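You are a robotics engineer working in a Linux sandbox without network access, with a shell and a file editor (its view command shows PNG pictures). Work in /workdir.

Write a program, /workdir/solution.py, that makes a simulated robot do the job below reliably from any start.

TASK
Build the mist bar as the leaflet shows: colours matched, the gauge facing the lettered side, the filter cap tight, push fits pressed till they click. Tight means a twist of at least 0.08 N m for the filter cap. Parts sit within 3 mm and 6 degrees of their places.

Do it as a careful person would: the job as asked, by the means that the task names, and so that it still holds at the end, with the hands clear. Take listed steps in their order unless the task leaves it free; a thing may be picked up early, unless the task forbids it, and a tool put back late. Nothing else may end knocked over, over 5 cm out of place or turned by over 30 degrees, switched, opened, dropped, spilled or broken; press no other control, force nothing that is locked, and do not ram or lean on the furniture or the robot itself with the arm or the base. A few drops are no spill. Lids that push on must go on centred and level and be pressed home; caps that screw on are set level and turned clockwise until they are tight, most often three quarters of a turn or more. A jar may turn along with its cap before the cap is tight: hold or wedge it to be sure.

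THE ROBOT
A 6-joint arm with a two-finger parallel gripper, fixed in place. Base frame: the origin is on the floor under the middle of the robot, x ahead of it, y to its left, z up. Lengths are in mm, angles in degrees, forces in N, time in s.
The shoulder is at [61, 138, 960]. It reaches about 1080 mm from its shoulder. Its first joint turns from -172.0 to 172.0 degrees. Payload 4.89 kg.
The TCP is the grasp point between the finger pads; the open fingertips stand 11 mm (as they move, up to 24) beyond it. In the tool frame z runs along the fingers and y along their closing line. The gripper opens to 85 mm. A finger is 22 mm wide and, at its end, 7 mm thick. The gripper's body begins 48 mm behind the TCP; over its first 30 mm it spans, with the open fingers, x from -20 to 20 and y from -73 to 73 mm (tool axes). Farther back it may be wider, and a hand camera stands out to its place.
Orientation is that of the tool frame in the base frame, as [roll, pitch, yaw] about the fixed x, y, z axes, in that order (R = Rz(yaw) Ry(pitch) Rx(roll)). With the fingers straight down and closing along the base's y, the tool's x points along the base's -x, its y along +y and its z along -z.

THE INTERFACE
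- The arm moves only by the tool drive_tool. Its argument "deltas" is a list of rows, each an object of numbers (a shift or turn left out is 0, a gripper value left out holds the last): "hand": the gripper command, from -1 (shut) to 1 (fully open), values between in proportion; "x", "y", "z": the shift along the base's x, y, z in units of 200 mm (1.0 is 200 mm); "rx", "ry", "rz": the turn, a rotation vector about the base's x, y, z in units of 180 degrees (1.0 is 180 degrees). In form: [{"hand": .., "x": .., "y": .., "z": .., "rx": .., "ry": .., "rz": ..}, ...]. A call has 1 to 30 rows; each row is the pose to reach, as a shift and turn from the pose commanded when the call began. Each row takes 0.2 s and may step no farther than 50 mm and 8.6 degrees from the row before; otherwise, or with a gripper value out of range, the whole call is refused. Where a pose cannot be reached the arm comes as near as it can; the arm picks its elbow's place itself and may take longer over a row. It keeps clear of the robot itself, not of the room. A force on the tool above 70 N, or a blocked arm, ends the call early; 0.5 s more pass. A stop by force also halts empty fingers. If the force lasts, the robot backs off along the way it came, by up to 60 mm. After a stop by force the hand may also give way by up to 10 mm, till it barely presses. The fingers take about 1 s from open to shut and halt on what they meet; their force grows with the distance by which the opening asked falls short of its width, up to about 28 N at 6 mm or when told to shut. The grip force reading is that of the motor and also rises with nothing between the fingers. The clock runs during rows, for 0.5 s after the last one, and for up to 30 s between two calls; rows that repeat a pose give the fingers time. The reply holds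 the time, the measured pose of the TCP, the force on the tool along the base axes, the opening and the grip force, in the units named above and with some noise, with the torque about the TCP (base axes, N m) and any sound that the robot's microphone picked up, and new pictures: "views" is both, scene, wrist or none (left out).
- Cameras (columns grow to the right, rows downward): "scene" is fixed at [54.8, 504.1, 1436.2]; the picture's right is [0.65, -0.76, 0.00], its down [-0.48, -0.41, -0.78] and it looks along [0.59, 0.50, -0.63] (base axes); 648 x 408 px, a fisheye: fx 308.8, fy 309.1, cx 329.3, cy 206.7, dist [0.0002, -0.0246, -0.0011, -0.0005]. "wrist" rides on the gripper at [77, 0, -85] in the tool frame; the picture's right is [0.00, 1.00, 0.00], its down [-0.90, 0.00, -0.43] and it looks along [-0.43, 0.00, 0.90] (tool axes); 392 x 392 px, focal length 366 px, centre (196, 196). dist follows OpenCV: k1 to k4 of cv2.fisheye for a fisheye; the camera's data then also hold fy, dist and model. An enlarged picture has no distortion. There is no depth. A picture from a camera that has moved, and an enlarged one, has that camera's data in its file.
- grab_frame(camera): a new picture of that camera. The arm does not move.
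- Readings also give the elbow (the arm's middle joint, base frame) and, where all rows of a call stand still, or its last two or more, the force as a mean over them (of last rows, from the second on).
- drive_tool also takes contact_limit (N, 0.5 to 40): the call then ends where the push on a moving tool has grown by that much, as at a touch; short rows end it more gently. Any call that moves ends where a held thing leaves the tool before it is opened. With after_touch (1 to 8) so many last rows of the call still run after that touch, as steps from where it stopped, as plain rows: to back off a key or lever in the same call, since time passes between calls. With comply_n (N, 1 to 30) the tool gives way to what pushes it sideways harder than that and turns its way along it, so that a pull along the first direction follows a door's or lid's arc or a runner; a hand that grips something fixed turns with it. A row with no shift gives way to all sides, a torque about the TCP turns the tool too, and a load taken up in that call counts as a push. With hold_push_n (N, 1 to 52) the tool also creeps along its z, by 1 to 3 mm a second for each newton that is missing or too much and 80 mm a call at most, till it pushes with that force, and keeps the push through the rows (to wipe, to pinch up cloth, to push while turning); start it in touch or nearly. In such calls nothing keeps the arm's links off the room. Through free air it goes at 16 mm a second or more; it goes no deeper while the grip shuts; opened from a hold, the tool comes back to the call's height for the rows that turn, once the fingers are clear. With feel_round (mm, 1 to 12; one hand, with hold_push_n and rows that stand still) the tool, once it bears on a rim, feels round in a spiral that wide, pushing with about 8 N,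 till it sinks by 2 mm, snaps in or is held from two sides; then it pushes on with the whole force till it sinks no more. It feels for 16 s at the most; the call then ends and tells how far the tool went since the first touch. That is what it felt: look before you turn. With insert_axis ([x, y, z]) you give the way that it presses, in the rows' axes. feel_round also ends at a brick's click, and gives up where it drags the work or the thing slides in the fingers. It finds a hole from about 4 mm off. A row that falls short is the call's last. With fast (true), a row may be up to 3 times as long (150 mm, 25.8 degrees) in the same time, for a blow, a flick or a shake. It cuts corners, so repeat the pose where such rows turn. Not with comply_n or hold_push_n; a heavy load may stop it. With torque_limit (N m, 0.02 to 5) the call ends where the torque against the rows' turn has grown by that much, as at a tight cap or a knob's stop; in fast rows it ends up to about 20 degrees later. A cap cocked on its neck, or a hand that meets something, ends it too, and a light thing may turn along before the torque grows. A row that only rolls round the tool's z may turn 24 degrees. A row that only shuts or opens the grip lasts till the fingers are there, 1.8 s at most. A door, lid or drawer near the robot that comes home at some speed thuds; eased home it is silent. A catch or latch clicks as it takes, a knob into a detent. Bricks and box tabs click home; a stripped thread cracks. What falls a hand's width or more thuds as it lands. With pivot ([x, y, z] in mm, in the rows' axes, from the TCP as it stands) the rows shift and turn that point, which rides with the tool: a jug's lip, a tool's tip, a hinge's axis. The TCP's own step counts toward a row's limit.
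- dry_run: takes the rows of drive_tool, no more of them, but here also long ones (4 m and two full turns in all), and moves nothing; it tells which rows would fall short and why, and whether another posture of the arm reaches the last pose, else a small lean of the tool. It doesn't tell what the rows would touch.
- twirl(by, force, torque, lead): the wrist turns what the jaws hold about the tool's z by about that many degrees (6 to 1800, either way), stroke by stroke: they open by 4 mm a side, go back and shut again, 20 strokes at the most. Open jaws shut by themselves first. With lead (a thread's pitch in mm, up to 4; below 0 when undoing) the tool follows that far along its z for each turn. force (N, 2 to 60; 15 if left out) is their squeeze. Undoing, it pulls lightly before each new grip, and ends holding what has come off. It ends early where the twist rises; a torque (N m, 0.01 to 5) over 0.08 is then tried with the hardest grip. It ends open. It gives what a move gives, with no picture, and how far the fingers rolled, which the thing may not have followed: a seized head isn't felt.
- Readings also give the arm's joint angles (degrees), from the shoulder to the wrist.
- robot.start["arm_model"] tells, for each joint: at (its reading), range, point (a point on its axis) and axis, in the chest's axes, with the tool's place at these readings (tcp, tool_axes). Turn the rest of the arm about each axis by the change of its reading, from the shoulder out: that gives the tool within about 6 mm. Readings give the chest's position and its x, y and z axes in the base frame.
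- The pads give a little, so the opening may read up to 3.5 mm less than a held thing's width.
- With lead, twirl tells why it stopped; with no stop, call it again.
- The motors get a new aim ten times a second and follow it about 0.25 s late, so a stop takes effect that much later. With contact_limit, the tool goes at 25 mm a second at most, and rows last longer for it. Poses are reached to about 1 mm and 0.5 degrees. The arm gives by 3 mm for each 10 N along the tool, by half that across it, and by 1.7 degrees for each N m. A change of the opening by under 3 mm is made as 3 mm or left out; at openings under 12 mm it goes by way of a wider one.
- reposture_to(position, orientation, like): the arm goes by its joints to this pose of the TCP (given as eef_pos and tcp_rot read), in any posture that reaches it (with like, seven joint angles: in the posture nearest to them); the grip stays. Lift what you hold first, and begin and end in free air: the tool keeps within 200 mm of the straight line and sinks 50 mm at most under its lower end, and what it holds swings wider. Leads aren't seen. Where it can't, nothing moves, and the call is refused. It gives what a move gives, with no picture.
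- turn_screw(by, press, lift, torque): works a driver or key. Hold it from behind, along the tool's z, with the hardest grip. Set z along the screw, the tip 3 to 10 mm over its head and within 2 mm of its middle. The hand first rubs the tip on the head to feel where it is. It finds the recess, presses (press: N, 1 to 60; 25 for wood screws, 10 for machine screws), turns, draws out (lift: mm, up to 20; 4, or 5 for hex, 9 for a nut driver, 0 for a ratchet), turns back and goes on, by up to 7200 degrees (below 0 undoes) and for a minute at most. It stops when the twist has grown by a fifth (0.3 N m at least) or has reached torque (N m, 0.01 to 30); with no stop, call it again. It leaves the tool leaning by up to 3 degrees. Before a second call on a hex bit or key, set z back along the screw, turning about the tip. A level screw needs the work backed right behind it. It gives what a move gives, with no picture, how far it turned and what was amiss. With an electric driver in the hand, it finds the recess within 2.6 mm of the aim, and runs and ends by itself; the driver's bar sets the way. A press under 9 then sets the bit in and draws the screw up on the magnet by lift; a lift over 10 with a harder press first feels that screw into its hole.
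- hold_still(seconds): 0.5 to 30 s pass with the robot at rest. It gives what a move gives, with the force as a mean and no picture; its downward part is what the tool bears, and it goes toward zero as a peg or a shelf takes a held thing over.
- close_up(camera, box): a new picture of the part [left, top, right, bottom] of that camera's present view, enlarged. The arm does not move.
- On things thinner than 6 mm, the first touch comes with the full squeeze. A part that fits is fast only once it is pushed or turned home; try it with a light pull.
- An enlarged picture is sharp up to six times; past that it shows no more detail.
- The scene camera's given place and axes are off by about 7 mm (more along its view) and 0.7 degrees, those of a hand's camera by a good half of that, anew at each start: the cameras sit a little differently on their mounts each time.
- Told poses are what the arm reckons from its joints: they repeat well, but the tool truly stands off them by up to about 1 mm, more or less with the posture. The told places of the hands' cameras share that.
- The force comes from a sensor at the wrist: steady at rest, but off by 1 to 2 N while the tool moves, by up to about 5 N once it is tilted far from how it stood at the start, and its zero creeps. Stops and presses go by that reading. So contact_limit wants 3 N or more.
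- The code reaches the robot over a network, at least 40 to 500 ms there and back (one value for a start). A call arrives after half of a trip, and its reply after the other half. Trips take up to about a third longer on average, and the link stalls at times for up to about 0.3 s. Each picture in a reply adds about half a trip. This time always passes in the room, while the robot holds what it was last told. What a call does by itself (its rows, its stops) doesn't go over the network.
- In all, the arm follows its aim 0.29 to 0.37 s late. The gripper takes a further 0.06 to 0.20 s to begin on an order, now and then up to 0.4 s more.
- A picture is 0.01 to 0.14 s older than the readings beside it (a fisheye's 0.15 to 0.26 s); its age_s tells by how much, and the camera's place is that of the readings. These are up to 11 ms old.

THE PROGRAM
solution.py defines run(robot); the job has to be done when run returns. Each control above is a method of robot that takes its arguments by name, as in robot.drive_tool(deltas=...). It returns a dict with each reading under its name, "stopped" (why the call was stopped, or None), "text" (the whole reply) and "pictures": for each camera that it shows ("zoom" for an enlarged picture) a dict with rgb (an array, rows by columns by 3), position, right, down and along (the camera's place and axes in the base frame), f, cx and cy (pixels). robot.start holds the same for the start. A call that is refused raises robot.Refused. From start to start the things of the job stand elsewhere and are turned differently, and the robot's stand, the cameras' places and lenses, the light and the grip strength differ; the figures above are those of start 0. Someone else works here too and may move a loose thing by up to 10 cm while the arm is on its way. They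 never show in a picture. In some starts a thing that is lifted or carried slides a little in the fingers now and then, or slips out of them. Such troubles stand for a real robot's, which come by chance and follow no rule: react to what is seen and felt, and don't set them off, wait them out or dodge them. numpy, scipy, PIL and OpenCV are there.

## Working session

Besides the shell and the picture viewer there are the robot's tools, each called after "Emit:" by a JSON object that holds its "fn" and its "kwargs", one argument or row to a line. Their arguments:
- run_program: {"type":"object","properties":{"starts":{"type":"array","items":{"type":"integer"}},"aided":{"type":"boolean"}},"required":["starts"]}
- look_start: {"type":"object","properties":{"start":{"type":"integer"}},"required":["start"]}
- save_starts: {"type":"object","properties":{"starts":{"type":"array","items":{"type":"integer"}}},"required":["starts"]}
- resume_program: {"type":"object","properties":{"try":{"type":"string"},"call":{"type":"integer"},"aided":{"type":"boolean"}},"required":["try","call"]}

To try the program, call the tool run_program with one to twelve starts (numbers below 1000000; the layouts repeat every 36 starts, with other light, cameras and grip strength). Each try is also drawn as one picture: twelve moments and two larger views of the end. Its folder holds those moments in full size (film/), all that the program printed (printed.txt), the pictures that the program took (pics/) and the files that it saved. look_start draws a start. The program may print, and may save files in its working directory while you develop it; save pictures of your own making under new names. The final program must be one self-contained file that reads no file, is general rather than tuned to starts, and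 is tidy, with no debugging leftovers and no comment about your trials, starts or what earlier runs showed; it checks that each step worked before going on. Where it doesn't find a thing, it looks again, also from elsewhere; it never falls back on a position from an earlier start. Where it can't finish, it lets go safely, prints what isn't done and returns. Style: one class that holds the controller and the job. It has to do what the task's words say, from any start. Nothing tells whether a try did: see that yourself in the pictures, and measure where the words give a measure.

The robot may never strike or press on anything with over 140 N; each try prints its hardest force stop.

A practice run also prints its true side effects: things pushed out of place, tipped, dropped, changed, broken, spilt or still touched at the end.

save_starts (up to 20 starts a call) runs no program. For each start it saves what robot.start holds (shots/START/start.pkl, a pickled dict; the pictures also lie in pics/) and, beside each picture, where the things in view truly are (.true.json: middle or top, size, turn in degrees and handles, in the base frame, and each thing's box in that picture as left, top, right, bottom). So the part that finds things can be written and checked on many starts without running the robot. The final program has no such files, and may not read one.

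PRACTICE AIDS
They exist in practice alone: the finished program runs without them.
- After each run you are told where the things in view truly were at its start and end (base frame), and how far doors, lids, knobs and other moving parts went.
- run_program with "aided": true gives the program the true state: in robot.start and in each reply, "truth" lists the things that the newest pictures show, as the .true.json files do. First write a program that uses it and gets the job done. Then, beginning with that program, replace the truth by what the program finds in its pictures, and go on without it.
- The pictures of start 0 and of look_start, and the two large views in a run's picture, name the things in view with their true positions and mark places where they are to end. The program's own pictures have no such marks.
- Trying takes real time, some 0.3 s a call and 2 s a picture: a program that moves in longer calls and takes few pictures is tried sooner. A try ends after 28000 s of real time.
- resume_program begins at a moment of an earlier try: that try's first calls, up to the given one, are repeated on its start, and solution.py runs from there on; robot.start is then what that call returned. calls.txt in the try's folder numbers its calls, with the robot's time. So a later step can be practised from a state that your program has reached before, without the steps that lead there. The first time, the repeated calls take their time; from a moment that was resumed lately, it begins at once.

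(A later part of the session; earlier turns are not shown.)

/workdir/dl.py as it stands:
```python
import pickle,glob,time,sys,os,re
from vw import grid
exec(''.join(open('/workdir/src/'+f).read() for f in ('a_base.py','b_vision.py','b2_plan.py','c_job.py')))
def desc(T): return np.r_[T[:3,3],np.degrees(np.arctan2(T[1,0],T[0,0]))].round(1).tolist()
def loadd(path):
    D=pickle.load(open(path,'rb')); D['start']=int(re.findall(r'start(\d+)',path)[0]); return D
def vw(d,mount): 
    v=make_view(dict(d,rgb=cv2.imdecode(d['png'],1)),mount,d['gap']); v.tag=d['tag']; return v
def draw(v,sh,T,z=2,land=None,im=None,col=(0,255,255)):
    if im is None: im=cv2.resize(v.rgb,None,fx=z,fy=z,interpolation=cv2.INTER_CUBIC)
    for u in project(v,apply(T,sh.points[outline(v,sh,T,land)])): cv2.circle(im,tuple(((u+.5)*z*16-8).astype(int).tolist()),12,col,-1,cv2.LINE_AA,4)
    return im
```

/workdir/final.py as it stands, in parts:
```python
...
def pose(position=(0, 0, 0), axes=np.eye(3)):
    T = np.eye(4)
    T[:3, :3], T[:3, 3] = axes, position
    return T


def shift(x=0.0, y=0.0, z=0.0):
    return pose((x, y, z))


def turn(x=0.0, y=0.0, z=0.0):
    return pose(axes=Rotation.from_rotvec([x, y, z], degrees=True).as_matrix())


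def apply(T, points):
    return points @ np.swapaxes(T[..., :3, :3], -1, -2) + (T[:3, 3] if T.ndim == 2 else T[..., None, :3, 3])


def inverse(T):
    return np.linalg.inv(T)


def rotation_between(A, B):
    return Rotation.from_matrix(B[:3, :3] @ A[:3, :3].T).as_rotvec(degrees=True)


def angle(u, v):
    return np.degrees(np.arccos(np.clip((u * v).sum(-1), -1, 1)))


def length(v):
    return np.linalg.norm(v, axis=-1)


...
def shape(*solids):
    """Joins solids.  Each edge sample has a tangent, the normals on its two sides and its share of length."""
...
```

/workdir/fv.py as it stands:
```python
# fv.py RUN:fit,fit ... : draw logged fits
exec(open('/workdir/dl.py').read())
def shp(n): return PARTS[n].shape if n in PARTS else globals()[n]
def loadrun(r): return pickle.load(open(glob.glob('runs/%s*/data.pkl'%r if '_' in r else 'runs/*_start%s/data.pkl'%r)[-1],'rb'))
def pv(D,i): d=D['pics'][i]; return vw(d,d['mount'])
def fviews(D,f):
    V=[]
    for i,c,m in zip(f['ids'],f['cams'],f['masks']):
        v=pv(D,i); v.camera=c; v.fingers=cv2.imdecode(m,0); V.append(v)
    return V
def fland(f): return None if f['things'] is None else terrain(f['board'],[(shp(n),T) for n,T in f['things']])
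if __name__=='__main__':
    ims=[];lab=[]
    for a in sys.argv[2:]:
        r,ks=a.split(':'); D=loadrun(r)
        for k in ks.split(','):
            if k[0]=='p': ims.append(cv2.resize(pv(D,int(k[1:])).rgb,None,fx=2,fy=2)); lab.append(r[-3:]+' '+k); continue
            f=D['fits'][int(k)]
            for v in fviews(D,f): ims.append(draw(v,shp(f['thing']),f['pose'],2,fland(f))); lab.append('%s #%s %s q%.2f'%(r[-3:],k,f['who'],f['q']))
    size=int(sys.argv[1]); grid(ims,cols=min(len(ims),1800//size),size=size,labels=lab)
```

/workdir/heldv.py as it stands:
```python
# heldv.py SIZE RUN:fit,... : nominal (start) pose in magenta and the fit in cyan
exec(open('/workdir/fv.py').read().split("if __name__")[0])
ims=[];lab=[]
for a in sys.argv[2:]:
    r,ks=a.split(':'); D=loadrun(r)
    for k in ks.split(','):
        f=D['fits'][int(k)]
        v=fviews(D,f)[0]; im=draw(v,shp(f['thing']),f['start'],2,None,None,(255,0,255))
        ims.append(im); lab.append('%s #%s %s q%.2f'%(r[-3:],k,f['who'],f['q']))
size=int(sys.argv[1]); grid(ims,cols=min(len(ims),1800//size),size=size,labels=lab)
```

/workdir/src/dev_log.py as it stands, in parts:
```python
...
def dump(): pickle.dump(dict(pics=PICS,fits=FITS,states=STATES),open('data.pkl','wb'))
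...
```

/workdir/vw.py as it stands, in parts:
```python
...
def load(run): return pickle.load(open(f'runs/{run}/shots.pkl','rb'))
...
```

View /workdir/tmp/a.png

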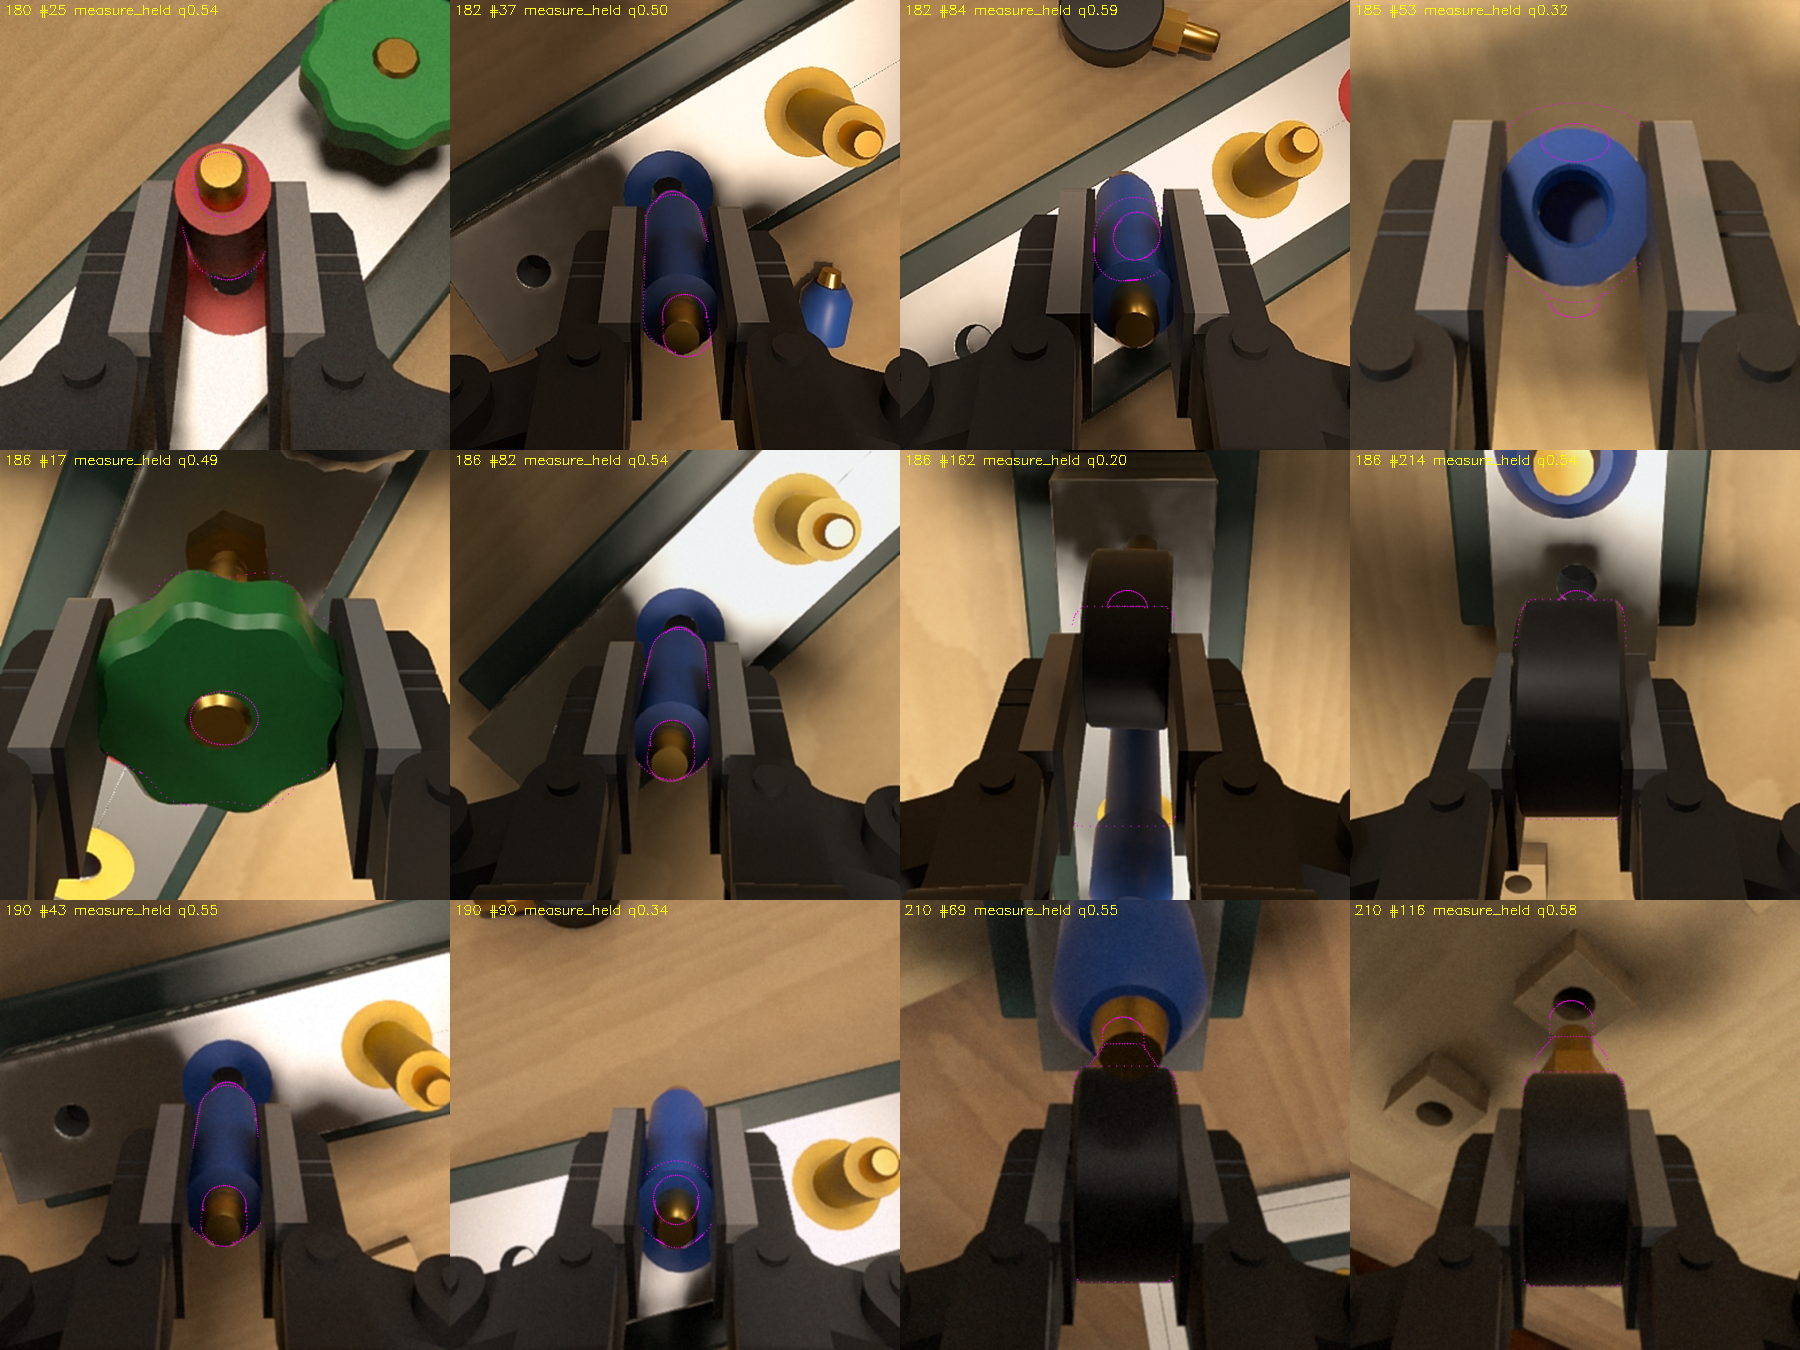

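```bash
cd /workdir
cat > t9.py <<'E'
# in-hand dataset: first measurement of each carry
exec(open('/workdir/fv.py').read().split("if __name__")[0])
cases=[]
for d in sorted(glob.glob('runs/01[45]*')):
    if not glob.glob(d+'/data.pkl'): continue
    try: D=pickle.load(open(d+'/data.pkl','rb'))
    except Exception: continue
    prev=None
    for k,f in enumerate(D['fits']):
        if f['who']=='measure_held' and prev=='pick':
            p=D['pics'][f['ids'][0]]
            cases.append(dict(run=d[5:],k=k,f=f,pic=p))
        prev=f['who']
pickle.dump(cases,open('tmp/held.pkl','wb')); print(len(cases))
E
python t9.py
cat > t10.py <<'E'
exec(open('/workdir/fv.py').read().split("if __name__")[0])
cases=pickle.load(open('tmp/held.pkl','rb'))
def cview(c):
    v=vw(c['pic'],c['pic']['mount']); v.camera=c['f']['cams'][0]; v.fingers=cv2.imdecode(c['f']['masks'][0],0); return v
if __name__=='__main__':
  for n,c in enumerate(cases):
    f=c['f']; v=cview(c); th=shp(f['thing']); S=f['start']
    a=fit([v],th,S,(0.3,0.5,0.3,1,0.5,1),(1.5,1,0.7,0.5))
    b=fit([v],th,S,(1.5,0.5,1.5,1,3,1),(4,3,2,1.5,1,0.7,0.5))
    def tip(T): return apply(T,np.zeros(3))-apply(S,np.zeros(3))
    print(n,c['run'][-3:],c['k'],f['thing'][:12].ljust(12),'q %.2f %.2f'%(a.quality,b.quality),'tip',tip(a.pose).round(1),tip(b.pose).round(1),rotation_between(S,b.pose)[1].round(1))
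E
python t10.py | cut -c1-130 > tmp/t10.txt; awk '{print}' tmp/t10.txt | head -170
```

```text
166
0 149 5 filter cartr q 0.78 0.79 tip [ 0.1 -0.5 -0.1] [ 0.1 -0.5 -0. ] 0.7
1 149 12 filter cap   q 0.68 0.66 tip [ 0.1  0.1 -0.1] [ 0.2  0.1 -0.2] 0.7
2 149 18 valve wheel  q 0.91 0.92 tip [0.3 0.2 0. ] [ 0.6  0.2 -0.2] -0.2
3 149 24 red riser    q 0.68 0.78 tip [ 0.2 -0.2  0.5] [ 0.1 -0.4  1.1] 1.1
4 149 30 yellow riser q 0.82 0.81 tip [ 0.1 -0.7  0. ] [ 0.2 -0.7 -0. ] 0.1
5 149 36 blue riser   q 0.82 0.86 tip [ 0.9 -0.4  0.3] [ 1.1 -0.4  0.5] 1.0
6 149 42 red nozzle   q 0.90 0.91 tip [ 0.  -0.4 -0.1] [ 0.2 -0.4 -0.3] -0.1
7 149 48 red nozzle   q 0.92 0.91 tip [0.2 0.2 0.2] [-0.1  0.3  0.5] -0.4
8 149 54 red nozzle   q 0.76 0.81 tip [-0.4  0.3 -0.3] [-0.4  0.3 -0.6] 1.7
9 149 56 red nozzle   q 0.85 0.89 tip [-0.9 -0.5 -0.7] [-1.  -0.6 -0.6] 0.9
10 149 62 gauge        q 0.60 0.93 tip [-0.3 -0.8  0.8] [-1.7 -0.7  2.4] -2.3
11 149 65 gauge        q 0.75 0.82 tip [ 0.7 -0.2  0.1] [ 1.  -0.2 -0.2] 0.2
12 152 5 filter cartr q 0.76 0.75 tip [ 0.2  0.2 -0.1] [ 0.5  0.3 -0.5] 0.2
13 152 11 filter cap   q 0.66 0.65 tip [ 0.  -0.4  0.1] [-0.  -0.4  0.2] 0.9
14 152 17 valve wheel  q 0.84 0.85 tip [ 0.1 -0.4  0.3] [-0.  -0.5  0.4] 0.3
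15 152 23 red riser    q 0.75 0.78 tip [0.3 0.3 0.3] [-0.3  0.3  1. ] -0.2
16 152 29 yellow riser q 0.79 0.78 tip [ 0.2 -0.5 -0. ] [ 0.3 -0.5 -0.2] 0.1
17 152 35 blue riser   q 0.76 0.79 tip [ 0.2 -0.3  0.3] [ 0.1 -0.3  1. ] 0.6
18 152 41 red nozzle   q 0.86 0.87 tip [-0.6 -0.6 -0.6] [-0.5 -0.6 -0.7] -0.1
19 152 47 red nozzle   q 0.64 0.89 tip [-0.7 -0.9 -0.5] [-0.5 -1.1 -1.1] -0.3
20 152 53 red nozzle   q 0.84 0.87 tip [-0.3 -0.5 -0.1] [-0.2 -0.5 -0.1] 1.2
21 152 59 gauge        q 0.88 0.81 tip [ 0.7 -0.7 -0.3] [ 0.4 -0.7  1.1] 1.7
22 152 67 gauge        q 0.73 0.74 tip [ 0.2 -0.6 -0.2] [ 0.1 -0.6 -0.2] -0.6
23 158 5 filter cartr q 0.82 0.82 tip [ 0.2 -0.1 -0.1] [ 0.2 -0.1  0.1] 0.8
24 158 11 filter cap   q 0.59 0.60 tip [ 0.1 -0.8 -0. ] [ 0.3 -0.8 -0.1] 0.7
25 158 17 valve wheel  q 0.90 0.90 tip [-0.2 -0.9 -0.2] [-0.2 -0.9 -0.2] 0.1
26 158 23 red riser    q 0.87 0.88 tip [0.2 1.1 0.4] [0.  1.1 0.8] -0.0
27 158 29 yellow riser q 0.81 0.82 tip [ 0.1  0.1 -0.1] [ 0.2  0.1 -0.2] 0.2
28 158 35 blue riser   q 0.74 0.68 tip [0.2 0.2 0.2] [1.9 0.3 1.7] 2.1
29 158 41 red nozzle   q 0.87 0.88 tip [-0.2  0.3 -0. ] [-0.5  0.3  0.3] -0.2
30 158 47 red nozzle   q 0.84 0.85 tip [-0.2 -0.5 -0.2] [-0.2 -0.5 -0.2] 0.4
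31 158 50 red nozzle   q 0.95 0.94 tip [-0.9  0.1 -0.7] [-1.   0.1 -0.6] -0.4
32 158 56 red nozzle   q 0.78 0.49 tip [-0.  -0.8  0.1] [ 0.3 -0.5 -0. ] 1.7
33 158 62 gauge        q 0.57 0.84 tip [0.3 0.5 0.5] [ 1.3 -1.3  2.2] 0.1
34 158 64 gauge        q 0.83 0.86 tip [-0.8  0.4  0.3] [-1.   0.4  0.6] -0.2
35 180 5 filter cartr q 0.73 0.76 tip [-0.3 -0.4 -0.1] [-0.3 -0.3 -0.2] 1.2
36 180 11 filter cap   q 0.67 0.66 tip [ 0.  -0.1 -0.2] [ 0.1 -0.2 -0.2] 0.7
37 180 17 valve wheel  q 0.83 0.70 tip [-0.2  0.2 -0.1] [-0.2  0.2  0.4] 1.0
38 180 23 red riser    q 0.87 0.88 tip [ 0.1 -0.8  0.1] [-0.1 -0.8  0.3] -0.4
39 180 25 red riser    q 0.83 0.54 tip [0.4 0.2 0.3] [-2.3  0.7 -2.2] -5.1
40 181 5 filter cartr q 0.78 0.78 tip [0.6 0.3 0.2] [0.6 0.3 0.3] 0.8
41 181 11 filter cap   q 0.67 0.67 tip [ 0.1 -0.   0.1] [0.2 0.1 0.1] 1.1
42 181 17 valve wheel  q 0.93 0.93 tip [-0.1 -0.3 -0.1] [-0.1 -0.3 -0.2] 0.0
43 181 23 red riser    q 0.81 0.88 tip [-0.6 -0.3 -0.2] [-1.3 -0.3  1. ] -0.7
44 181 29 red riser    q 0.76 0.76 tip [-0.2  0.1 -0.1] [-0.1  0.1 -0.5] -0.5
45 181 35 yellow riser q 0.80 0.80 tip [ 0.5 -0.3  0.1] [ 0.7 -0.3 -0.4] 0.1
46 181 41 blue riser   q 0.40 0.51 tip [-0.1 -0.1 -0.1] [ 2.3 -0.1  1.3] -2.5
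47 181 88 blue riser   q 0.48 0.53 tip [-0.8  0.2 -0.2] [-1.1 -0.1  0.2] 0.0
48 181 139 blue riser   q 0.60 0.61 tip [0.5 0.4 0.2] [ 0.7  0.4 -0.2] -0.0
49 181 145 blue riser   q 0.67 0.46 tip [-0.1 -0.5 -0. ] [ 5.6 -0.3 -1.1] 5.8
50 181 196 blue riser   q 0.57 0.61 tip [-0.2  0.4  0.2] [-0.5  0.3  1. ] 0.1
51 181 202 blue riser   q 0.54 0.60 tip [-0.   0.5  0.3] [-0.4  0.5  1.3] -0.2
52 181 253 blue riser   q 0.54 0.53 tip [0.  0.5 0.1] [-0.   0.5  0. ] -0.5
53 181 304 blue riser   q 0.61 0.55 tip [0.3 0.  0.3] [0.2 0.4 0.6] -0.5
54 181 355 blue riser   q 0.64 0.66 tip [-0.2 -0.   0.1] [-0.1  0.1 -0.4] -0.8
55 181 361 blue riser   q 0.58 0.56 tip [-0.4  0.1  0.2] [-0.6  0.3  0.2] -0.8
56 181 412 blue riser   q 0.62 0.64 tip [-0.   0.5  0.2] [-0.1  0.5  0.2] -0.6
57 182 5 filter cartr q 0.79 0.84 tip [ 0.2 -0.8 -0.1] [-0.1 -0.8  0.8] 1.4
58 182 11 filter cap   q 0.66 0.68 tip [0.2 0.1 0.2] [0.3 0.1 0.2] 0.7
59 182 17 valve wheel  q 0.91 0.92 tip [-0.2 -0.4 -0. ] [-0.4 -0.4  0.2] -0.1
60 182 23 red riser    q 0.96 0.96 tip [ 0.1 -0.6  0.4] [-0.  -0.5  0.5] 0.1
61 182 25 red riser    q 0.69 0.78 tip [ 0.7 -1.1  1. ] [ 0.2 -1.1  1.8] -0.7
62 182 31 yellow riser q 0.75 0.76 tip [-0.1 -0.5  0. ] [-0.3 -0.5  0.5] 0.1
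63 182 37 blue riser   q 0.72 0.50 tip [ 0.4 -0.1  0.3] [ 2.4 -0.3  2.6] 3.0
64 182 134 blue riser   q 0.80 0.81 tip [-0.4 -0.6  0.4] [-0.5 -0.6  0.5] 0.2
65 182 140 red nozzle   q 0.75 0.81 tip [-0.2  0.  -0.1] [-0.2  0.  -0.4] 1.9
66 182 142 red nozzle   q 0.74 0.83 tip [-0.1  0.6 -0.2] [-0.1  0.4 -0.4] -1.9
67 182 148 red nozzle   q 0.87 0.91 tip [0.2 0.7 0.3] [0.4 0.7 0.1] 1.0
68 182 154 red nozzle   q 0.86 0.90 tip [ 0.5 -0.1  0.4] [ 0.4 -0.3  0.6] -0.2
69 182 156 red nozzle   q 0.84 0.76 tip [-0.2  0.4  0. ] [-0.8  0.5  0.6] -0.7
70 182 162 gauge        q 0.87 0.90 tip [0.4 0.  0.5] [0.1 0.  0.8] -0.1
71 184 5 filter cartr q 0.81 0.82 tip [ 0.1  0.2 -0.2] [ 0.2  0.2 -0.2] 0.5
72 184 11 filter cap   q 0.70 0.69 tip [ 0.2 -0.4  0.2] [ 0.5 -0.4  0. ] 0.7
73 184 18 valve wheel  q 0.89 0.90 tip [-0.6  0.5 -0.3] [-0.8  0.5 -0.1] 0.0
74 184 24 red riser    q 0.84 0.85 tip [-0.5 -0.1 -0.3] [-0.6 -0.1 -0.2] 0.3
75 184 30 yellow riser q 0.78 0.79 tip [-0.1  0.2 -0.2] [ 0.   0.2 -0.4] 0.1
76 184 36 blue riser   q 0.73 0.75 tip [0.1 0.2 0. ] [0.1 0.2 0.4] 0.7
77 184 42 red nozzle   q 0.75 0.81 tip [0.3 1.6 0.2] [ 0.6  1.6 -0.4] 1.7
78 184 44 red nozzle   q 0.78 0.72 tip [-0.2 -0.5 -0. ] [-0.4 -0.5  0.4] 0.9
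79 184 50 red nozzle   q 0.85 0.85 tip [-0.  0.  0.] [-0.1  0.   0.2] -0.0
80 184 56 red nozzle   q 0.50 0.81 tip [ 0.  -0.2  0.5] [-1.4 -0.5  2.7] -2.0
81 184 62 gauge        q 0.85 0.83 tip [ 0.1 -0.1  0.1] [-0.  -0.1  0.7] 1.7
82 184 65 gauge        q 0.56 0.66 tip [0.  0.2 0. ] [-3.5 -0.  -0.4] -5.3
83 185 5 filter cartr q 0.79 0.79 tip [ 0.6 -0.4  0.2] [ 0.7 -0.4  0.3] 0.6
84 185 11 filter cap   q 0.67 0.68 tip [-0.2 -0.3 -0.1] [-0.1 -0.2 -0. ] 0.7
85 185 17 valve wheel  q 0.92 0.92 tip [ 0.  -0.1 -0. ] [ 0.  -0.1 -0.1] 0.0
86 185 23 red riser    q 0.75 0.76 tip [ 0.1 -0.1  0.1] [-0.1 -0.1  0.3] -0.5
87 185 29 yellow riser q 0.77 0.80 tip [-0.1  0.1  0. ] [ 0.1  0.1 -0.4] -0.5
88 185 35 blue riser   q 0.78 0.79 tip [-0.1  0.3  0.1] [-0.3  0.3  0.8] 0.7
89 185 41 red nozzle   q 0.87 0.90 tip [0.1 0.1 0.2] [-0.1  0.1  0.5] -0.3
90 185 47 red nozzle   q 0.90 0.90 tip [-0.2 -0.5 -0.1] [-0.3 -0.5 -0.1] 0.1
91 185 53 red nozzle   q 0.12 0.32 tip [-0.3 -0.1 -0.2] [-0.2 -0.1  0.6] 7.3
92 185 101 red nozzle   q 0.89 0.89 tip [-0.1 -0.  -0.1] [-0.  -0.  -0.2] -0.0
93 185 107 gauge        q 0.55 0.75 tip [-0.6  0.1 -0.4] [-2.5  5.3  2.1] -0.1
94 185 111 gauge        q 0.70 0.87 tip [ 0.6  0.2 -0.1] [ 1.2  0.2 -0.5] 0.8
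95 186 5 filter cartr q 0.73 0.72 tip [-0.4 -0.3 -0.3] [-0.6 -0.4  0.3] 0.9
96 186 11 filter cap   q 0.62 0.62 tip [-0.4  0.2 -0.3] [-0.5  0.2 -0.2] 0.5
97 186 17 valve wheel  q 0.45 0.49 tip [-0.3 -0.3 -0.4] [-0.2 -0.1 -0.7] -0.4
98 186 68 red riser    q 0.82 0.87 tip [-0.1 -0.3  0.3] [-0.6 -0.3  1. ] -0.9
99 186 70 red riser    q 0.82 0.83 tip [ 0.2 -0.5  0.6] [-0.  -0.5  1. ] -0.0
100 186 76 yellow riser q 0.76 0.78 tip [-0.2 -0.5 -0.1] [-0.3 -0.5  0.1] 0.2
101 186 82 blue riser   q 0.78 0.54 tip [0.4 0.1 0.2] [2.5 0.4 3. ] 3.6
102 186 133 red nozzle   q 0.86 0.96 tip [-0.2 -0.5  0. ] [-0.7 -0.6  0.8] 0.3
103 186 135 red nozzle   q 0.83 0.82 tip [-0.1 -0.6  0.2] [-0.6 -0.8  0.7] -1.1
104 186 141 red nozzle   q 0.71 0.81 tip [-0.1  0.3  0. ] [-0.3  0.3 -0.1] 2.0
105 186 143 red nozzle   q 0.83 0.72 tip [-0.1  0.1  0.1] [-0.5 -0.2  0.7] 0.5
106 186 153 red nozzle   q 0.66 0.76 tip [ 0.2 -0.6 -0. ] [ 0.3 -0.8 -0.2] -1.6
107 186 159 gauge        q 0.84 0.85 tip [ 0.  -1.2  0.9] [-0.4 -1.2  2.1] 1.7
108 186 162 gauge        q 0.18 0.20 tip [-0.1  0.2 -0.1] [0.3 0.2 0.9] -0.3
109 186 214 gauge        q 0.39 0.54 tip [-0.1 -0.2  0.4] [-2.  -0.2  1.2] -1.6
110 186 265 gauge        q 0.41 0.61 tip [-0.6  0.2 -0.2] [-2.6  0.1  0.3] -1.9
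111 186 271 gauge        q 0.27 0.57 tip [0.  0.3 0. ] [-0.4  0.2  3.6] -1.9
112 186 323 gauge        q 0.42 0.64 tip [-0.3 -0.1  0.3] [-3.3 -0.1  1.3] -2.9
113 186 329 gauge        q 0.85 0.85 tip [0.1 0.3 0.2] [0.  0.3 0.2] -0.2
114 186 335 gauge        q 0.54 0.51 tip [-0.  -0.3  0.2] [6.6 0.4 0.2] 9.4
115 186 432 gauge        q 0.89 0.92 tip [-0.2  0.2 -0. ] [-0.3  0.2  0.2] 0.3
116 186 438 gauge        q 0.16 0.20 tip [ 0.1 -0.2  0. ] [-1.3  0.2  0.4] 1.8
117 186 489 gauge        q 0.47 0.55 tip [-0.  -0.1  0.4] [-1.9 -0.1  1.4] -1.6
118 186 540 gauge        q 0.50 0.67 tip [-0.1 -0.2  0.3] [-3.4 -0.2  0.8] -3.5
119 187 5 filter cartr q 0.78 0.82 tip [-0.1 -0.1  0. ] [ 0.1 -0.1 -0.4] 1.7
120 187 11 filter cap   q 0.66 0.67 tip [0.5 0.5 0.2] [ 0.9  0.5 -0. ] 1.0
121 187 17 valve wheel  q 0.91 0.92 tip [ 0.3 -0.2  0.1] [ 0.4 -0.2 -0.1] 0.0
122 187 23 red riser    q 0.73 0.79 tip [0.2 0.7 0.3] [-0.5  0.7  1.7] -1.1
123 187 25 red riser    q 0.86 0.90 tip [-0.7  0.6 -0. ] [-1.   0.6  0.4] -0.5
124 187 31 yellow riser q 0.80 0.80 tip [ 0.2 -0.5  0.1] [ 0.3 -0.5 -0.1] -0.1
125 187 38 blue riser   q 0.77 0.62 tip [0.4 0.4 0.2] [2.5 0.3 1.9] 2.9
126 187 44 red nozzle   q 0.80 0.85 tip [-0.5  0.8 -0.2] [-1.1  0.8  0.5] -0.8
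127 190 10 filter cartr q 0.76 0.75 tip [-0.1 -0.4 -0.2] [-0.4 -0.3  0.4] 0.6
128 190 16 filter cap   q 0.68 0.69 tip [-0.2 -0.3 -0.3] [-0.2 -0.3 -0.2] 0.7
129 190 22 valve wheel  q 0.44 0.85 tip [-0.2 -0.  -0.4] [-0.7  0.3 -0.5] -4.0
130 190 29 red riser    q 0.80 0.82 tip [ 0.2 -1.2  0.3] [-0.1 -1.2  0.9] -1.1
131 190 31 red riser    q 0.82 0.82 tip [-0.1 -0.7  0.2] [-0.3 -0.7  0.5] -0.6
132 190 37 yellow riser q 0.79 0.79 tip [-0.3 -0.8 -0.2] [-0.2 -0.8 -0.6] -0.4
133 190 43 blue riser   q 0.74 0.55 tip [ 0.3 -0.1  0.1] [ 3.3 -0.   3.4] 4.6
134 190 140 blue riser   q 0.80 0.80 tip [-0.3 -0.6  0.4] [-0.4 -0.7  0.5] -0.3
135 190 146 red nozzle   q 0.40 0.75 tip [-0.4  0.5 -0.2] [-3.5  0.4 -0.6] -6.9
136 190 153 red nozzle   q 0.71 0.80 tip [-0.4 -1.  -0.2] [-2.6 -0.8  2.2] -3.0
137 190 159 red nozzle   q 0.91 0.93 tip [ 0.3 -0.2  0.4] [ 0.3 -0.2  0.6] 0.4
138 190 165 gauge        q 0.87 0.88 tip [-0.1 -0.3 -0.2] [ 0.  -0.3 -0.2] 0.4
139 190 168 gauge        q 0.58 0.76 tip [ 0.5 -0.   0.1] [-1.8  0.1 -0.3] -3.6
140 202 5 filter cartr q 0.75 0.76 tip [0.4 0.7 0.2] [0.5 0.8 0.1] 0.3
141 202 11 filter cap   q 0.72 0.75 tip [0.3 0.  0.5] [0.2 0.  0.8] 1.1
142 202 17 valve wheel  q 0.92 0.92 tip [0.1 0.3 0.2] [-0.   0.3  0.3] -0.0
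143 202 23 red riser    q 0.91 0.90 tip [ 0.1 -0.7  0.1] [ 0.3 -0.6  0.1] 0.5
144 202 29 yellow riser q 0.77 0.78 tip [0.4 0.9 0.1] [ 0.5  0.9 -0.1] 0.1
145 202 35 blue riser   q 0.83 0.83 tip [0.3 0.7 0.4] [0.3 0.7 0.7] 0.1
146 202 41 red nozzle   q 0.70 0.82 tip [-0.6 -1.2 -0.2] [-1.1 -1.3  0.1] 1.3
147 202 43 red nozzle   q 0.86 0.86 tip [-0.6 -0.8 -0.5] [-0.8 -0.9 -0.3] -0.4
148 202 49 red nozzle   q 0.79 0.84 tip [0.5 0.5 0.4] [0.1 0.5 0.9] 0.6
149 202 51 red nozzle   q 0.74 0.73 tip [-0.3 -0.5 -0.2] [-0.7 -0.4  0.1] 1.1
150 202 57 red nozzle   q 0.82 0.85 tip [-0.3  0.8 -0. ] [-0.7  0.8  0.6] -0.0
151 202 63 gauge        q 0.67 0.72 tip [ 0.3 -0.4  0.5] [-0.1 -0.4  1. ] -0.0
152 210 5 filter cartr q 0.82 0.84 tip [ 0.   0.1 -0.1] [ 0.2  0.1 -0.6] -0.3
153 210 11 filter cap   q 0.69 0.69 tip [-0.1  0.3 -0. ] [-0.   0.3 -0. ] 0.8
154 210 17 valve wheel  q 0.78 0.78 tip [-0.3 -0.2 -0. ] [-0.2 -0.2  0.1] 0.8
155 210 23 red riser    q 0.78 0.81 tip [0.1 1.6 0.2] [-0.5  1.6  1.3] -0.6
156 210 25 red riser    q 0.83 0.83 tip [-0.3 -0.4 -0.1] [-0.3 -0.4  0. ] 0.2
157 210 35 yellow riser q 0.79 0.80 tip [-0.1  0.5  0. ] [-0.4  0.5  0.2] -0.2
158 210 37 yellow riser q 0.70 0.72 tip [ 0.1 -0.3  0. ] [-0.6 -0.6 -0.6] -1.5
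159 210 43 blue riser   q 0.74 0.73 tip [0.2 0.5 0.2] [0.2 0.5 0.6] 0.4
160 210 49 red nozzle   q 0.81 0.83 tip [-0.5  0.2 -0.2] [-0.7  0.2  0.1] -0.6
161 210 55 red nozzle   q 0.58 0.89 tip [-0.3 -0.1  0.1] [-1.5 -0.4  1.5] -1.2
162 210 61 red nozzle   q 0.64 0.82 tip [-0.4 -0.3 -0. ] [-1.1 -0.2  0.8] -0.7
163 210 67 gauge        q 0.69 0.72 tip [-0.3  0.   0. ] [-0.9  0.1  0.4] -0.3
164 210 69 gauge        q 0.52 0.55 tip [-0.1 -0.5 -0. ] [ 6.8 -0.1 -2.4] 10.4
165 210 166 gauge        q 0.65 0.65 tip [0.2 0.2 0.3] [1.4 0.3 0.2] 2.3
```

```bash
cd /workdir && cat > t11.py <<'E'
exec(open('/workdir/fv.py').read().split("if __name__")[0])
for d in sorted(glob.glob('runs/01[45]*')):
    try: D=pickle.load(open(d+'/data.pkl','rb'))
    except Exception: continue
    if not D['states']: continue
    S=D['states'][min(D['states'])]
    if S['board'] is None: continue
    out=[]
    for n,T in S['loose'].items():
        c=apply(inverse(S['board'])@T,PARTS[n].shape.centre); e=(np.array(BOARD_HALF)-abs(c[:2])).min()
        if e<25: out.append('%s e%.0f z%.0f t%d (%.0f,%.0f)'%(n,e,c[2],angle(T[:3,2],UP),*c[:2]))
    print(d[-3:],int(d[-3:])%36,'; '.join(out), '| bench',apply(inverse(S['board']),S['bench'].corners)[[0,2],:2].round().tolist())
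E
python t11.py | cut -c1-330; cat runs/015_start187/printed.txt | cut -c1-300 | head -30; ls runs/015_start187
```

```text
149 5 gauge e-11 z6 t100 (-51,-171); yellow nozzle e8 z9 t90 (303,-152); blue nozzle e16 z10 t90 (105,144); red nozzle e-26 z-3 t89 (268,-186) | bench [[411.0, 164.0], [-508.0, -218.0]]
152 8 gauge e19 z9 t90 (-177,-141); blue nozzle e17 z9 t90 (39,-143); valve wheel e-9 z1 t5 (97,169); yellow nozzle e24 z9 t90 (213,-136) | bench [[470.0, 314.0], [-454.0, -234.0]]
158 14 gauge e-11 z5 t90 (-158,-171); yellow nozzle e-14 z-3 t89 (125,-174); filter cap e-23 z3 t0 (-263,-183); filter cartridge e24 z22 t180 (-332,-136) | bench [[440.0, 302.0], [-484.0, -220.0]]
180 0 filter cap e-16 z9 t25 (-305,-176); yellow nozzle e-20 z-2 t90 (410,22); valve wheel e-21 z7 t89 (-32,-181); blue nozzle e-28 z-3 t89 (250,-188); filter cartridge e-34 z-4 t90 (-380,-194) | bench [[441.0, 283.0], [-501.0, -204.0]]
181 1 filter cap e-17 z9 t24 (-225,-177); red nozzle e-36 z-3 t89 (275,-196) | bench [[457.0, 282.0], [-484.0, -181.0]]
182 2 yellow nozzle e21 z9 t90 (369,-66); filter cartridge e-26 z10 t179 (-212,-186) | bench [[462.0, 302.0], [-460.0, -212.0]]
184 4 yellow nozzle e-27 z-2 t89 (417,-109) | bench [[465.0, 298.0], [-460.0, -206.0]]
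185 5 gauge e-12 z5 t99 (-51,-172); yellow nozzle e8 z9 t90 (303,-152); red nozzle e-27 z-3 t90 (269,-187); blue nozzle e16 z10 t90 (105,144) | bench [[412.0, 158.0], [-508.0, -216.0]]
186 6 gauge e4 z9 t89 (-157,-156); red nozzle e-21 z-3 t89 (243,-181) | bench [[468.0, 302.0], [-454.0, -204.0]]
187 7 yellow nozzle e1 z9 t89 (306,-159); blue nozzle e-38 z-3 t90 (-31,-198); red nozzle e-49 z-3 t90 (136,-209); filter cartridge e-24 z-4 t90 (10,-184) | bench [[472.0, 302.0], [-450.0, -232.0]]
190 10 red nozzle e2 z10 t90 (137,158); valve wheel e-11 z-0 t0 (-70,-171); filter cartridge e-24 z10 t0 (-311,-184) | bench [[429.0, 295.0], [-502.0, -213.0]]
202 22 filter cap e-16 z9 t25 (-146,-176); yellow nozzle e-27 z-2 t90 (66,187); valve wheel e21 z12 t0 (-141,139) | bench [[462.0, 302.0], [-460.0, -212.0]]
210 30 yellow nozzle e-34 z-3 t90 (-80,-194); valve wheel e-11 z3 t55 (77,-171); filter cartridge e12 z22 t0 (-69,-148); blue nozzle e-35 z-3 t90 (374,-195) | bench [[462.0, 302.0], [-460.0, -212.0]]
Not done: yellow nozzle, blue nozzle, gauge
calls.txt
data.pkl
film
film.png
log.txt
pics
printed.txt
solution.py
```

```bash
cd /workdir && cat > t12.py <<'E'
exec(open('/workdir/t10.py').read().split("if __name__")[0])
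rng=np.random.default_rng(1)
TIGHT=((0.3,0.5,0.3,1,0.5,1),(1.5,1,0.7,0.5)); WIDE=((1.5,0.5,1.5,1,3,1),(4,3,2,1.5,1,0.7,0.5)); MID=((1.5,0.5,1.5,1,3,1),(2,1.5,1,0.7,0.5))
res=[]
half=int(sys.argv[1])
for n,c in enumerate(cases):
    if n%2!=half or (c['run'][-3:]=='181' and 'blue' in c['f']['thing']): continue
    f=c['f']; v=cview(c); th=shp(f['thing']); S=f['start']
    a=fit([v],th,S,*TIGHT)
    if a.quality<0.62: continue
    truth=a.pose
    for trial in range(4):
        pads=shift(z=16); s=rng.uniform(1.5,5)*(trial>0); b=rng.uniform(-1,1)
        slip=shift(s*np.sin(b),0,s*np.cos(b))@pads@turn(y=rng.uniform(-8,8)*(trial>0))@inverse(pads)
        K=inverse(slip)@(truth if trial else S)
        H=[fit([v],th,K,*o) for o in (TIGHT,WIDE,MID)]
        for x,z,w in [(0,3,0),(0,3,6),(0,3,-6),(3,2,0),(-3,2,0),(0,0,6),(0,0,-6),(0,6,0)]:
            H.append(fit([v],th,shift(x,0,z)@pads@turn(y=w)@inverse(pads)@K,*MID))
        up=truth[:3,2]
        def err(T): d=(T-truth)[:3,3]; return length(d-up*(d@up)),d@up,angle(T[:3,2],up)
        res.append(dict(n=n,trial=trial,thing=f['thing'],e0=err(K),H=[(h.quality,h.shown,length((h.pose-K)[:3,3]),*err(h.pose)) for h in H]))
pickle.dump(res,open('tmp/res%d.pkl'%half,'wb'))
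E
(timeout 560 python t12.py 0 & timeout 560 python t12.py 1; wait) 2>&1 | tail -5; ls -la tmp/res*.pkl
```

```text
    ~~~~^^^^^^^^^^^^^^^^^^^^^^^^^^^^^^^^^^^^^^^^^^^^^^^^^^^^^^^^
  File "<string>", line 1
    exec(open('/workdir/fv.py').read().split("
                                             ^
SyntaxError: unterminated string literal (detected at line 1)
-rw-r--r-- 1 agent agent 42387 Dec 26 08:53 tmp/res.pkl
```

```bash
cd /workdir && sed -i '1s/.*/from fv import */' t10.py && sed -i '1s/.*/from t10 import */' t12.py && export OMP_NUM_THREADS=1 OPENBLAS_NUM_THREADS=1; (timeout 560 python t12.py 0 & timeout 560 python t12.py 1; wait) 2>&1 | tail -5; ls -la tmp/res*.pkl
```

```text
-rw-r--r-- 1 agent agent  42387 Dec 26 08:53 tmp/res.pkl
-rw-r--r-- 1 agent agent 363093 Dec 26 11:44 tmp/res0.pkl
-rw-r--r-- 1 agent agent 368601 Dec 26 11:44 tmp/res1.pkl
```

```bash
cd /workdir && cat > t13.py <<'E'
import pickle,numpy as np
R=pickle.load(open('tmp/res0.pkl','rb'))+pickle.load(open('tmp/res1.pkl','rb'))
def ev(name,idx,k=0.035,cap=0.13,doubt=0.45,ks=0):
    out=[]
    for slid in (0,1):
        g=b=d=0; bad=[]
        for r in R:
            if (r['trial']>0)!=slid: continue
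            sh0=r['H'][0][1]
            m=lambda h:h[0]*min(1,h[1]/sh0)**ks-min(k*h[2],cap)
            h=max((r['H'][i] for i in idx),key=m)
            if m(h)<doubt: d+=1
            elif h[3]<1.6 and abs(h[4])<3 and h[5]<4: g+=1
            else: b+=1; bad.append(r['thing'][-5:])
        out.append('good %d bad %d doubt %d'%(g,b,d))
    import collections
    print(name,k,cap,doubt,ks,'|',' | '.join(out),dict(collections.Counter(bad)))
ev('wide',[1],0,0,0.35)
ev('tight',[0],0,0,0.45)
for k,cap in ((0.035,0.13),(0.02,0.1),(0.02,0.06)):
    ev('t+w',[0,1],k,cap); ev('t+w+m',[0,1,2],k,cap); ev('all',range(11),k,cap); ev('all',range(11),k,cap,0.45,1);ev('all-w',[0]+list(range(2,11)),k,cap,0.45,1)
E
python t13.py | cut -c1-220
```

```text
wide 0 0 0.35 0 | good 126 bad 7 doubt 0 | good 315 bad 72 doubt 12 {'ozzle': 15, 'ridge': 10, 'riser': 31, 'wheel': 2, 'gauge': 11, 'r cap': 3}
tight 0 0 0.45 0 | good 133 bad 0 doubt 0 | good 51 bad 107 doubt 241 {'ridge': 16, 'wheel': 8, 'ozzle': 30, 'riser': 41, 'gauge': 12}
t+w 0.035 0.13 0.45 0 | good 132 bad 1 doubt 0 | good 319 bad 43 doubt 37 {'ozzle': 10, 'ridge': 9, 'riser': 14, 'gauge': 9, 'wheel': 1}
t+w+m 0.035 0.13 0.45 0 | good 132 bad 1 doubt 0 | good 329 bad 37 doubt 33 {'ridge': 8, 'riser': 10, 'ozzle': 10, 'gauge': 9}
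all 0.035 0.13 0.45 0 | good 131 bad 2 doubt 0 | good 378 bad 21 doubt 0 {'ridge': 1, 'riser': 5, 'ozzle': 7, 'gauge': 8}
all 0.035 0.13 0.45 1 | good 131 bad 2 doubt 0 | good 377 bad 22 doubt 0 {'ridge': 1, 'riser': 5, 'ozzle': 9, 'gauge': 7}
all-w 0.035 0.13 0.45 1 | good 131 bad 2 doubt 0 | good 376 bad 23 doubt 0 {'ridge': 2, 'riser': 5, 'ozzle': 9, 'gauge': 7}
t+w 0.02 0.1 0.45 0 | good 132 bad 1 doubt 0 | good 320 bad 45 doubt 34 {'ozzle': 10, 'ridge': 10, 'riser': 15, 'gauge': 9, 'wheel': 1}
t+w+m 0.02 0.1 0.45 0 | good 132 bad 1 doubt 0 | good 329 bad 40 doubt 30 {'ridge': 9, 'riser': 12, 'ozzle': 10, 'gauge': 9}
all 0.02 0.1 0.45 0 | good 129 bad 4 doubt 0 | good 379 bad 20 doubt 0 {'ridge': 1, 'riser': 4, 'ozzle': 7, 'gauge': 8}
all 0.02 0.1 0.45 1 | good 129 bad 4 doubt 0 | good 377 bad 22 doubt 0 {'ridge': 1, 'riser': 4, 'ozzle': 9, 'gauge': 8}
all-w 0.02 0.1 0.45 1 | good 129 bad 4 doubt 0 | good 377 bad 22 doubt 0 {'ridge': 2, 'riser': 3, 'ozzle': 9, 'gauge': 8}
t+w 0.02 0.06 0.45 0 | good 132 bad 1 doubt 0 | good 319 bad 48 doubt 32 {'ozzle': 11, 'ridge': 10, 'riser': 17, 'gauge': 9, 'wheel': 1}
t+w+m 0.02 0.06 0.45 0 | good 132 bad 1 doubt 0 | good 328 bad 42 doubt 29 {'ridge': 9, 'riser': 12, 'ozzle': 11, 'gauge': 9, 'wheel': 1}
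all 0.02 0.06 0.45 0 | good 128 bad 5 doubt 0 | good 374 bad 25 doubt 0 {'ridge': 1, 'riser': 6, 'ozzle': 9, 'gauge': 9}
all 0.02 0.06 0.45 1 | good 129 bad 4 doubt 0 | good 374 bad 25 doubt 0 {'ridge': 1, 'riser': 6, 'ozzle': 11, 'gauge': 7}
all-w 0.02 0.06 0.45 1 | good 129 bad 4 doubt 0 | good 374 bad 25 doubt 0 {'ridge': 2, 'riser': 5, 'ozzle': 11, 'gauge': 7}
```

```bash
cd /workdir && cat survey.py | head -40; python - <<'E' | cut -c1-200
import json,glob,numpy as np
out=[]
for n in range(36):
    for f in glob.glob('shots/%d/pics/*scene.true.json'%n)+glob.glob('shots/%d/*scene.true.json'%n):
        J=json.load(open(f)); T=J if isinstance(J,list) else J.get('things',J)
        for t in T:
            if 'manifold' in t.get('name',''):
                p=np.array(t.get('middle') or t.get('top')); out.append((n,round(np.hypot(p[0]-60,p[1])),round(np.degrees(np.arctan2(p[1],p[0]-60))),round(p[2])))
print(out)
E
```

```text
import json,pickle,numpy as np
for s in range(36):
    T={}
    a=json.load(open(f'shots/{s}/pics/000_scene.true.json'))['things']
    d=pickle.load(open(f'shots/{s}/start.pkl','rb'))
    m=[t for t in a if 'manifold' in t['name']][0]
    c=np.array(m['centre']);y=np.radians(m['yaw'])
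    R=np.array([[np.cos(y),np.sin(y),0],[-np.sin(y),np.cos(y),0],[0,0,1]])
    c[2]=m['foot_top_z'][0]
    out=[]
    for t in a:
        if t is m: continue
        p=R@(np.array(t['centre'])-c)
        n={'filter cartridge':'F','riser pipe':'R%d'%t['size'][2],'mist nozzle':'N','filter cap':'C','valve wheel':'W','pressure gauge':'G'}.get(t['name'],t['name'])
        out.append(f"{n}({p[0]:.0f},{p[1]:.0f},{p[2]:.0f} t{t['tilt']})")
    print(s,c,m['yaw'],[int(x) for x in m['size']],len(a),' '.join(out))Traceback (most recent call last):
  File "<stdin>", line 8, in <module>
IndexError: too many indices for array: array is 0-dimensional, but 1 were indexed
```

```bash
cd /workdir && python - <<'E' | cut -c1-900
import json,glob,numpy as np
out=[]
for n in range(36):
    a=json.load(open(f'shots/{n}/pics/000_scene.true.json'))['things']
    p=np.array([t for t in a if 'manifold' in t['name']][0]['centre']); out.append((n,round(np.hypot(p[0]-60,p[1])),round(np.degrees(np.arctan2(p[1],p[0]-60))),round(p[2])))
print(out)
E
grep -h "find_bench\|calibrate " runs/015*/log.txt | grep -v 'fit#' | cut -c1-150
```

```text
[(0, 694, 40, 760), (1, 767, 45, 760), (2, 676, 47, 760), (3, 874, 50, 760), (4, 737, 35, 760), (5, 701, 40, 760), (6, 673, 39, 760), (7, 846, 47, 760), (8, 708, 47, 760), (9, 731, 37, 760), (10, 731, 52, 760), (11, 729, 39, 760), (12, 815, 41, 760), (13, 723, 48, 760), (14, 733, 45, 760), (15, 684, 48, 760), (16, 667, 47, 760), (17, 777, 48, 760), (18, 791, 44, 760), (19, 813, 38, 760), (20, 750, 39, 760), (21, 860, 40, 760), (22, 704, 35, 760), (23, 731, 34, 760), (24, 747, 41, 760), (25, 682, 39, 760), (26, 801, 31, 760), (27, 707, 51, 760), (28, 738, 42, 760), (29, 739, 36, 760), (30, 833, 43, 760), (31, 864, 45, 760), (32, 775, 35, 760), (33, 787, 43, 760),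 (34, 635, 40, 760), (35, 729, 33, 760)]
  12.7 [6] find_bench True
  66.2 [25] calibrate (True, [596.9, 441.9, 769.6, -43.6, 0.0], [4.2, -2.5, 0.0], [-0.02, -0.18, -0.03])
  15.5 [6] find_bench True
  67.8 [25] calibrate (True, [603.0, 542.4, 770.0, -42.6, 0.0], [-0.2, 3.9, 4.6], [0.32, -0.2, -0.28])
  14.4 [6] find_bench True
  67.8 [25] calibrate (True, [525.8, 489.8, 770.0, -45.1, 0.0], [-4.4, -0.5, 2.2], [0.05, 0.34, -0.03])
  75.2 [19] find_bench False
 154.4 [38] find_bench False
 274.2 [57] find_bench False
  13.3 [6] find_bench True
  65.0 [25] calibrate (True, [667.2, 419.2, 769.8, -45.2, 0.0], [0.2, -1.4, 5.5], [-0.42, 0.21, 0.39])
  13.9 [6] find_bench True
  74.5 [25] calibrate (True, [597.9, 447.7, 769.9, -56.1, 0.0], [-1.5, -0.2, 2.5], [0.35, 0.14, -0.3])
  13.9 [6] find_bench True
  68.8 [25] calibrate (True, [587.3, 419.3, 769.9, -45.0, 0.0], [2.6, 2.6, 3.3], [-0.04, 0.08, -0.28])
  13.0 [6] find_bench True
  64.6 [25] calibrate (True, [638.6, 617.0, 770.2, -44.5, 0.0], [1.1, 0.4, 2.9], [-0.02, 0.06, -0.38])
  12.1 [6] find_bench True
  68.2 [25] calibrate (True, [512.9, 570.8, 769.7, -53.6, 0.0], [0.8, -3.8, -5.7], [0.09, -0.0, 0.08])
  14.5 [6] find_bench True
  65.2 [25] calibrate (True, [627.1, 555.4, 770.3, 96.5, 0.0], [-2.9, -2.0, 6.1], [0.26, 0.07, -0.36])
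  13.0 [6] find_bench True
  67.0 [25] calibrate (True, [634.8, 398.0, 769.0, -144.7, 0.0], [0.0, 1.0, -3.6], [0.33, -0.08, -0.57])
  13.5 [6] find_bench True
  68.0 [25] calibrate (True, [671.4, 573.5, 770.4, 20.2, 0.0], [-1.5, 2.7, 3.5], [-0.29, 0.01, -0.47])
```

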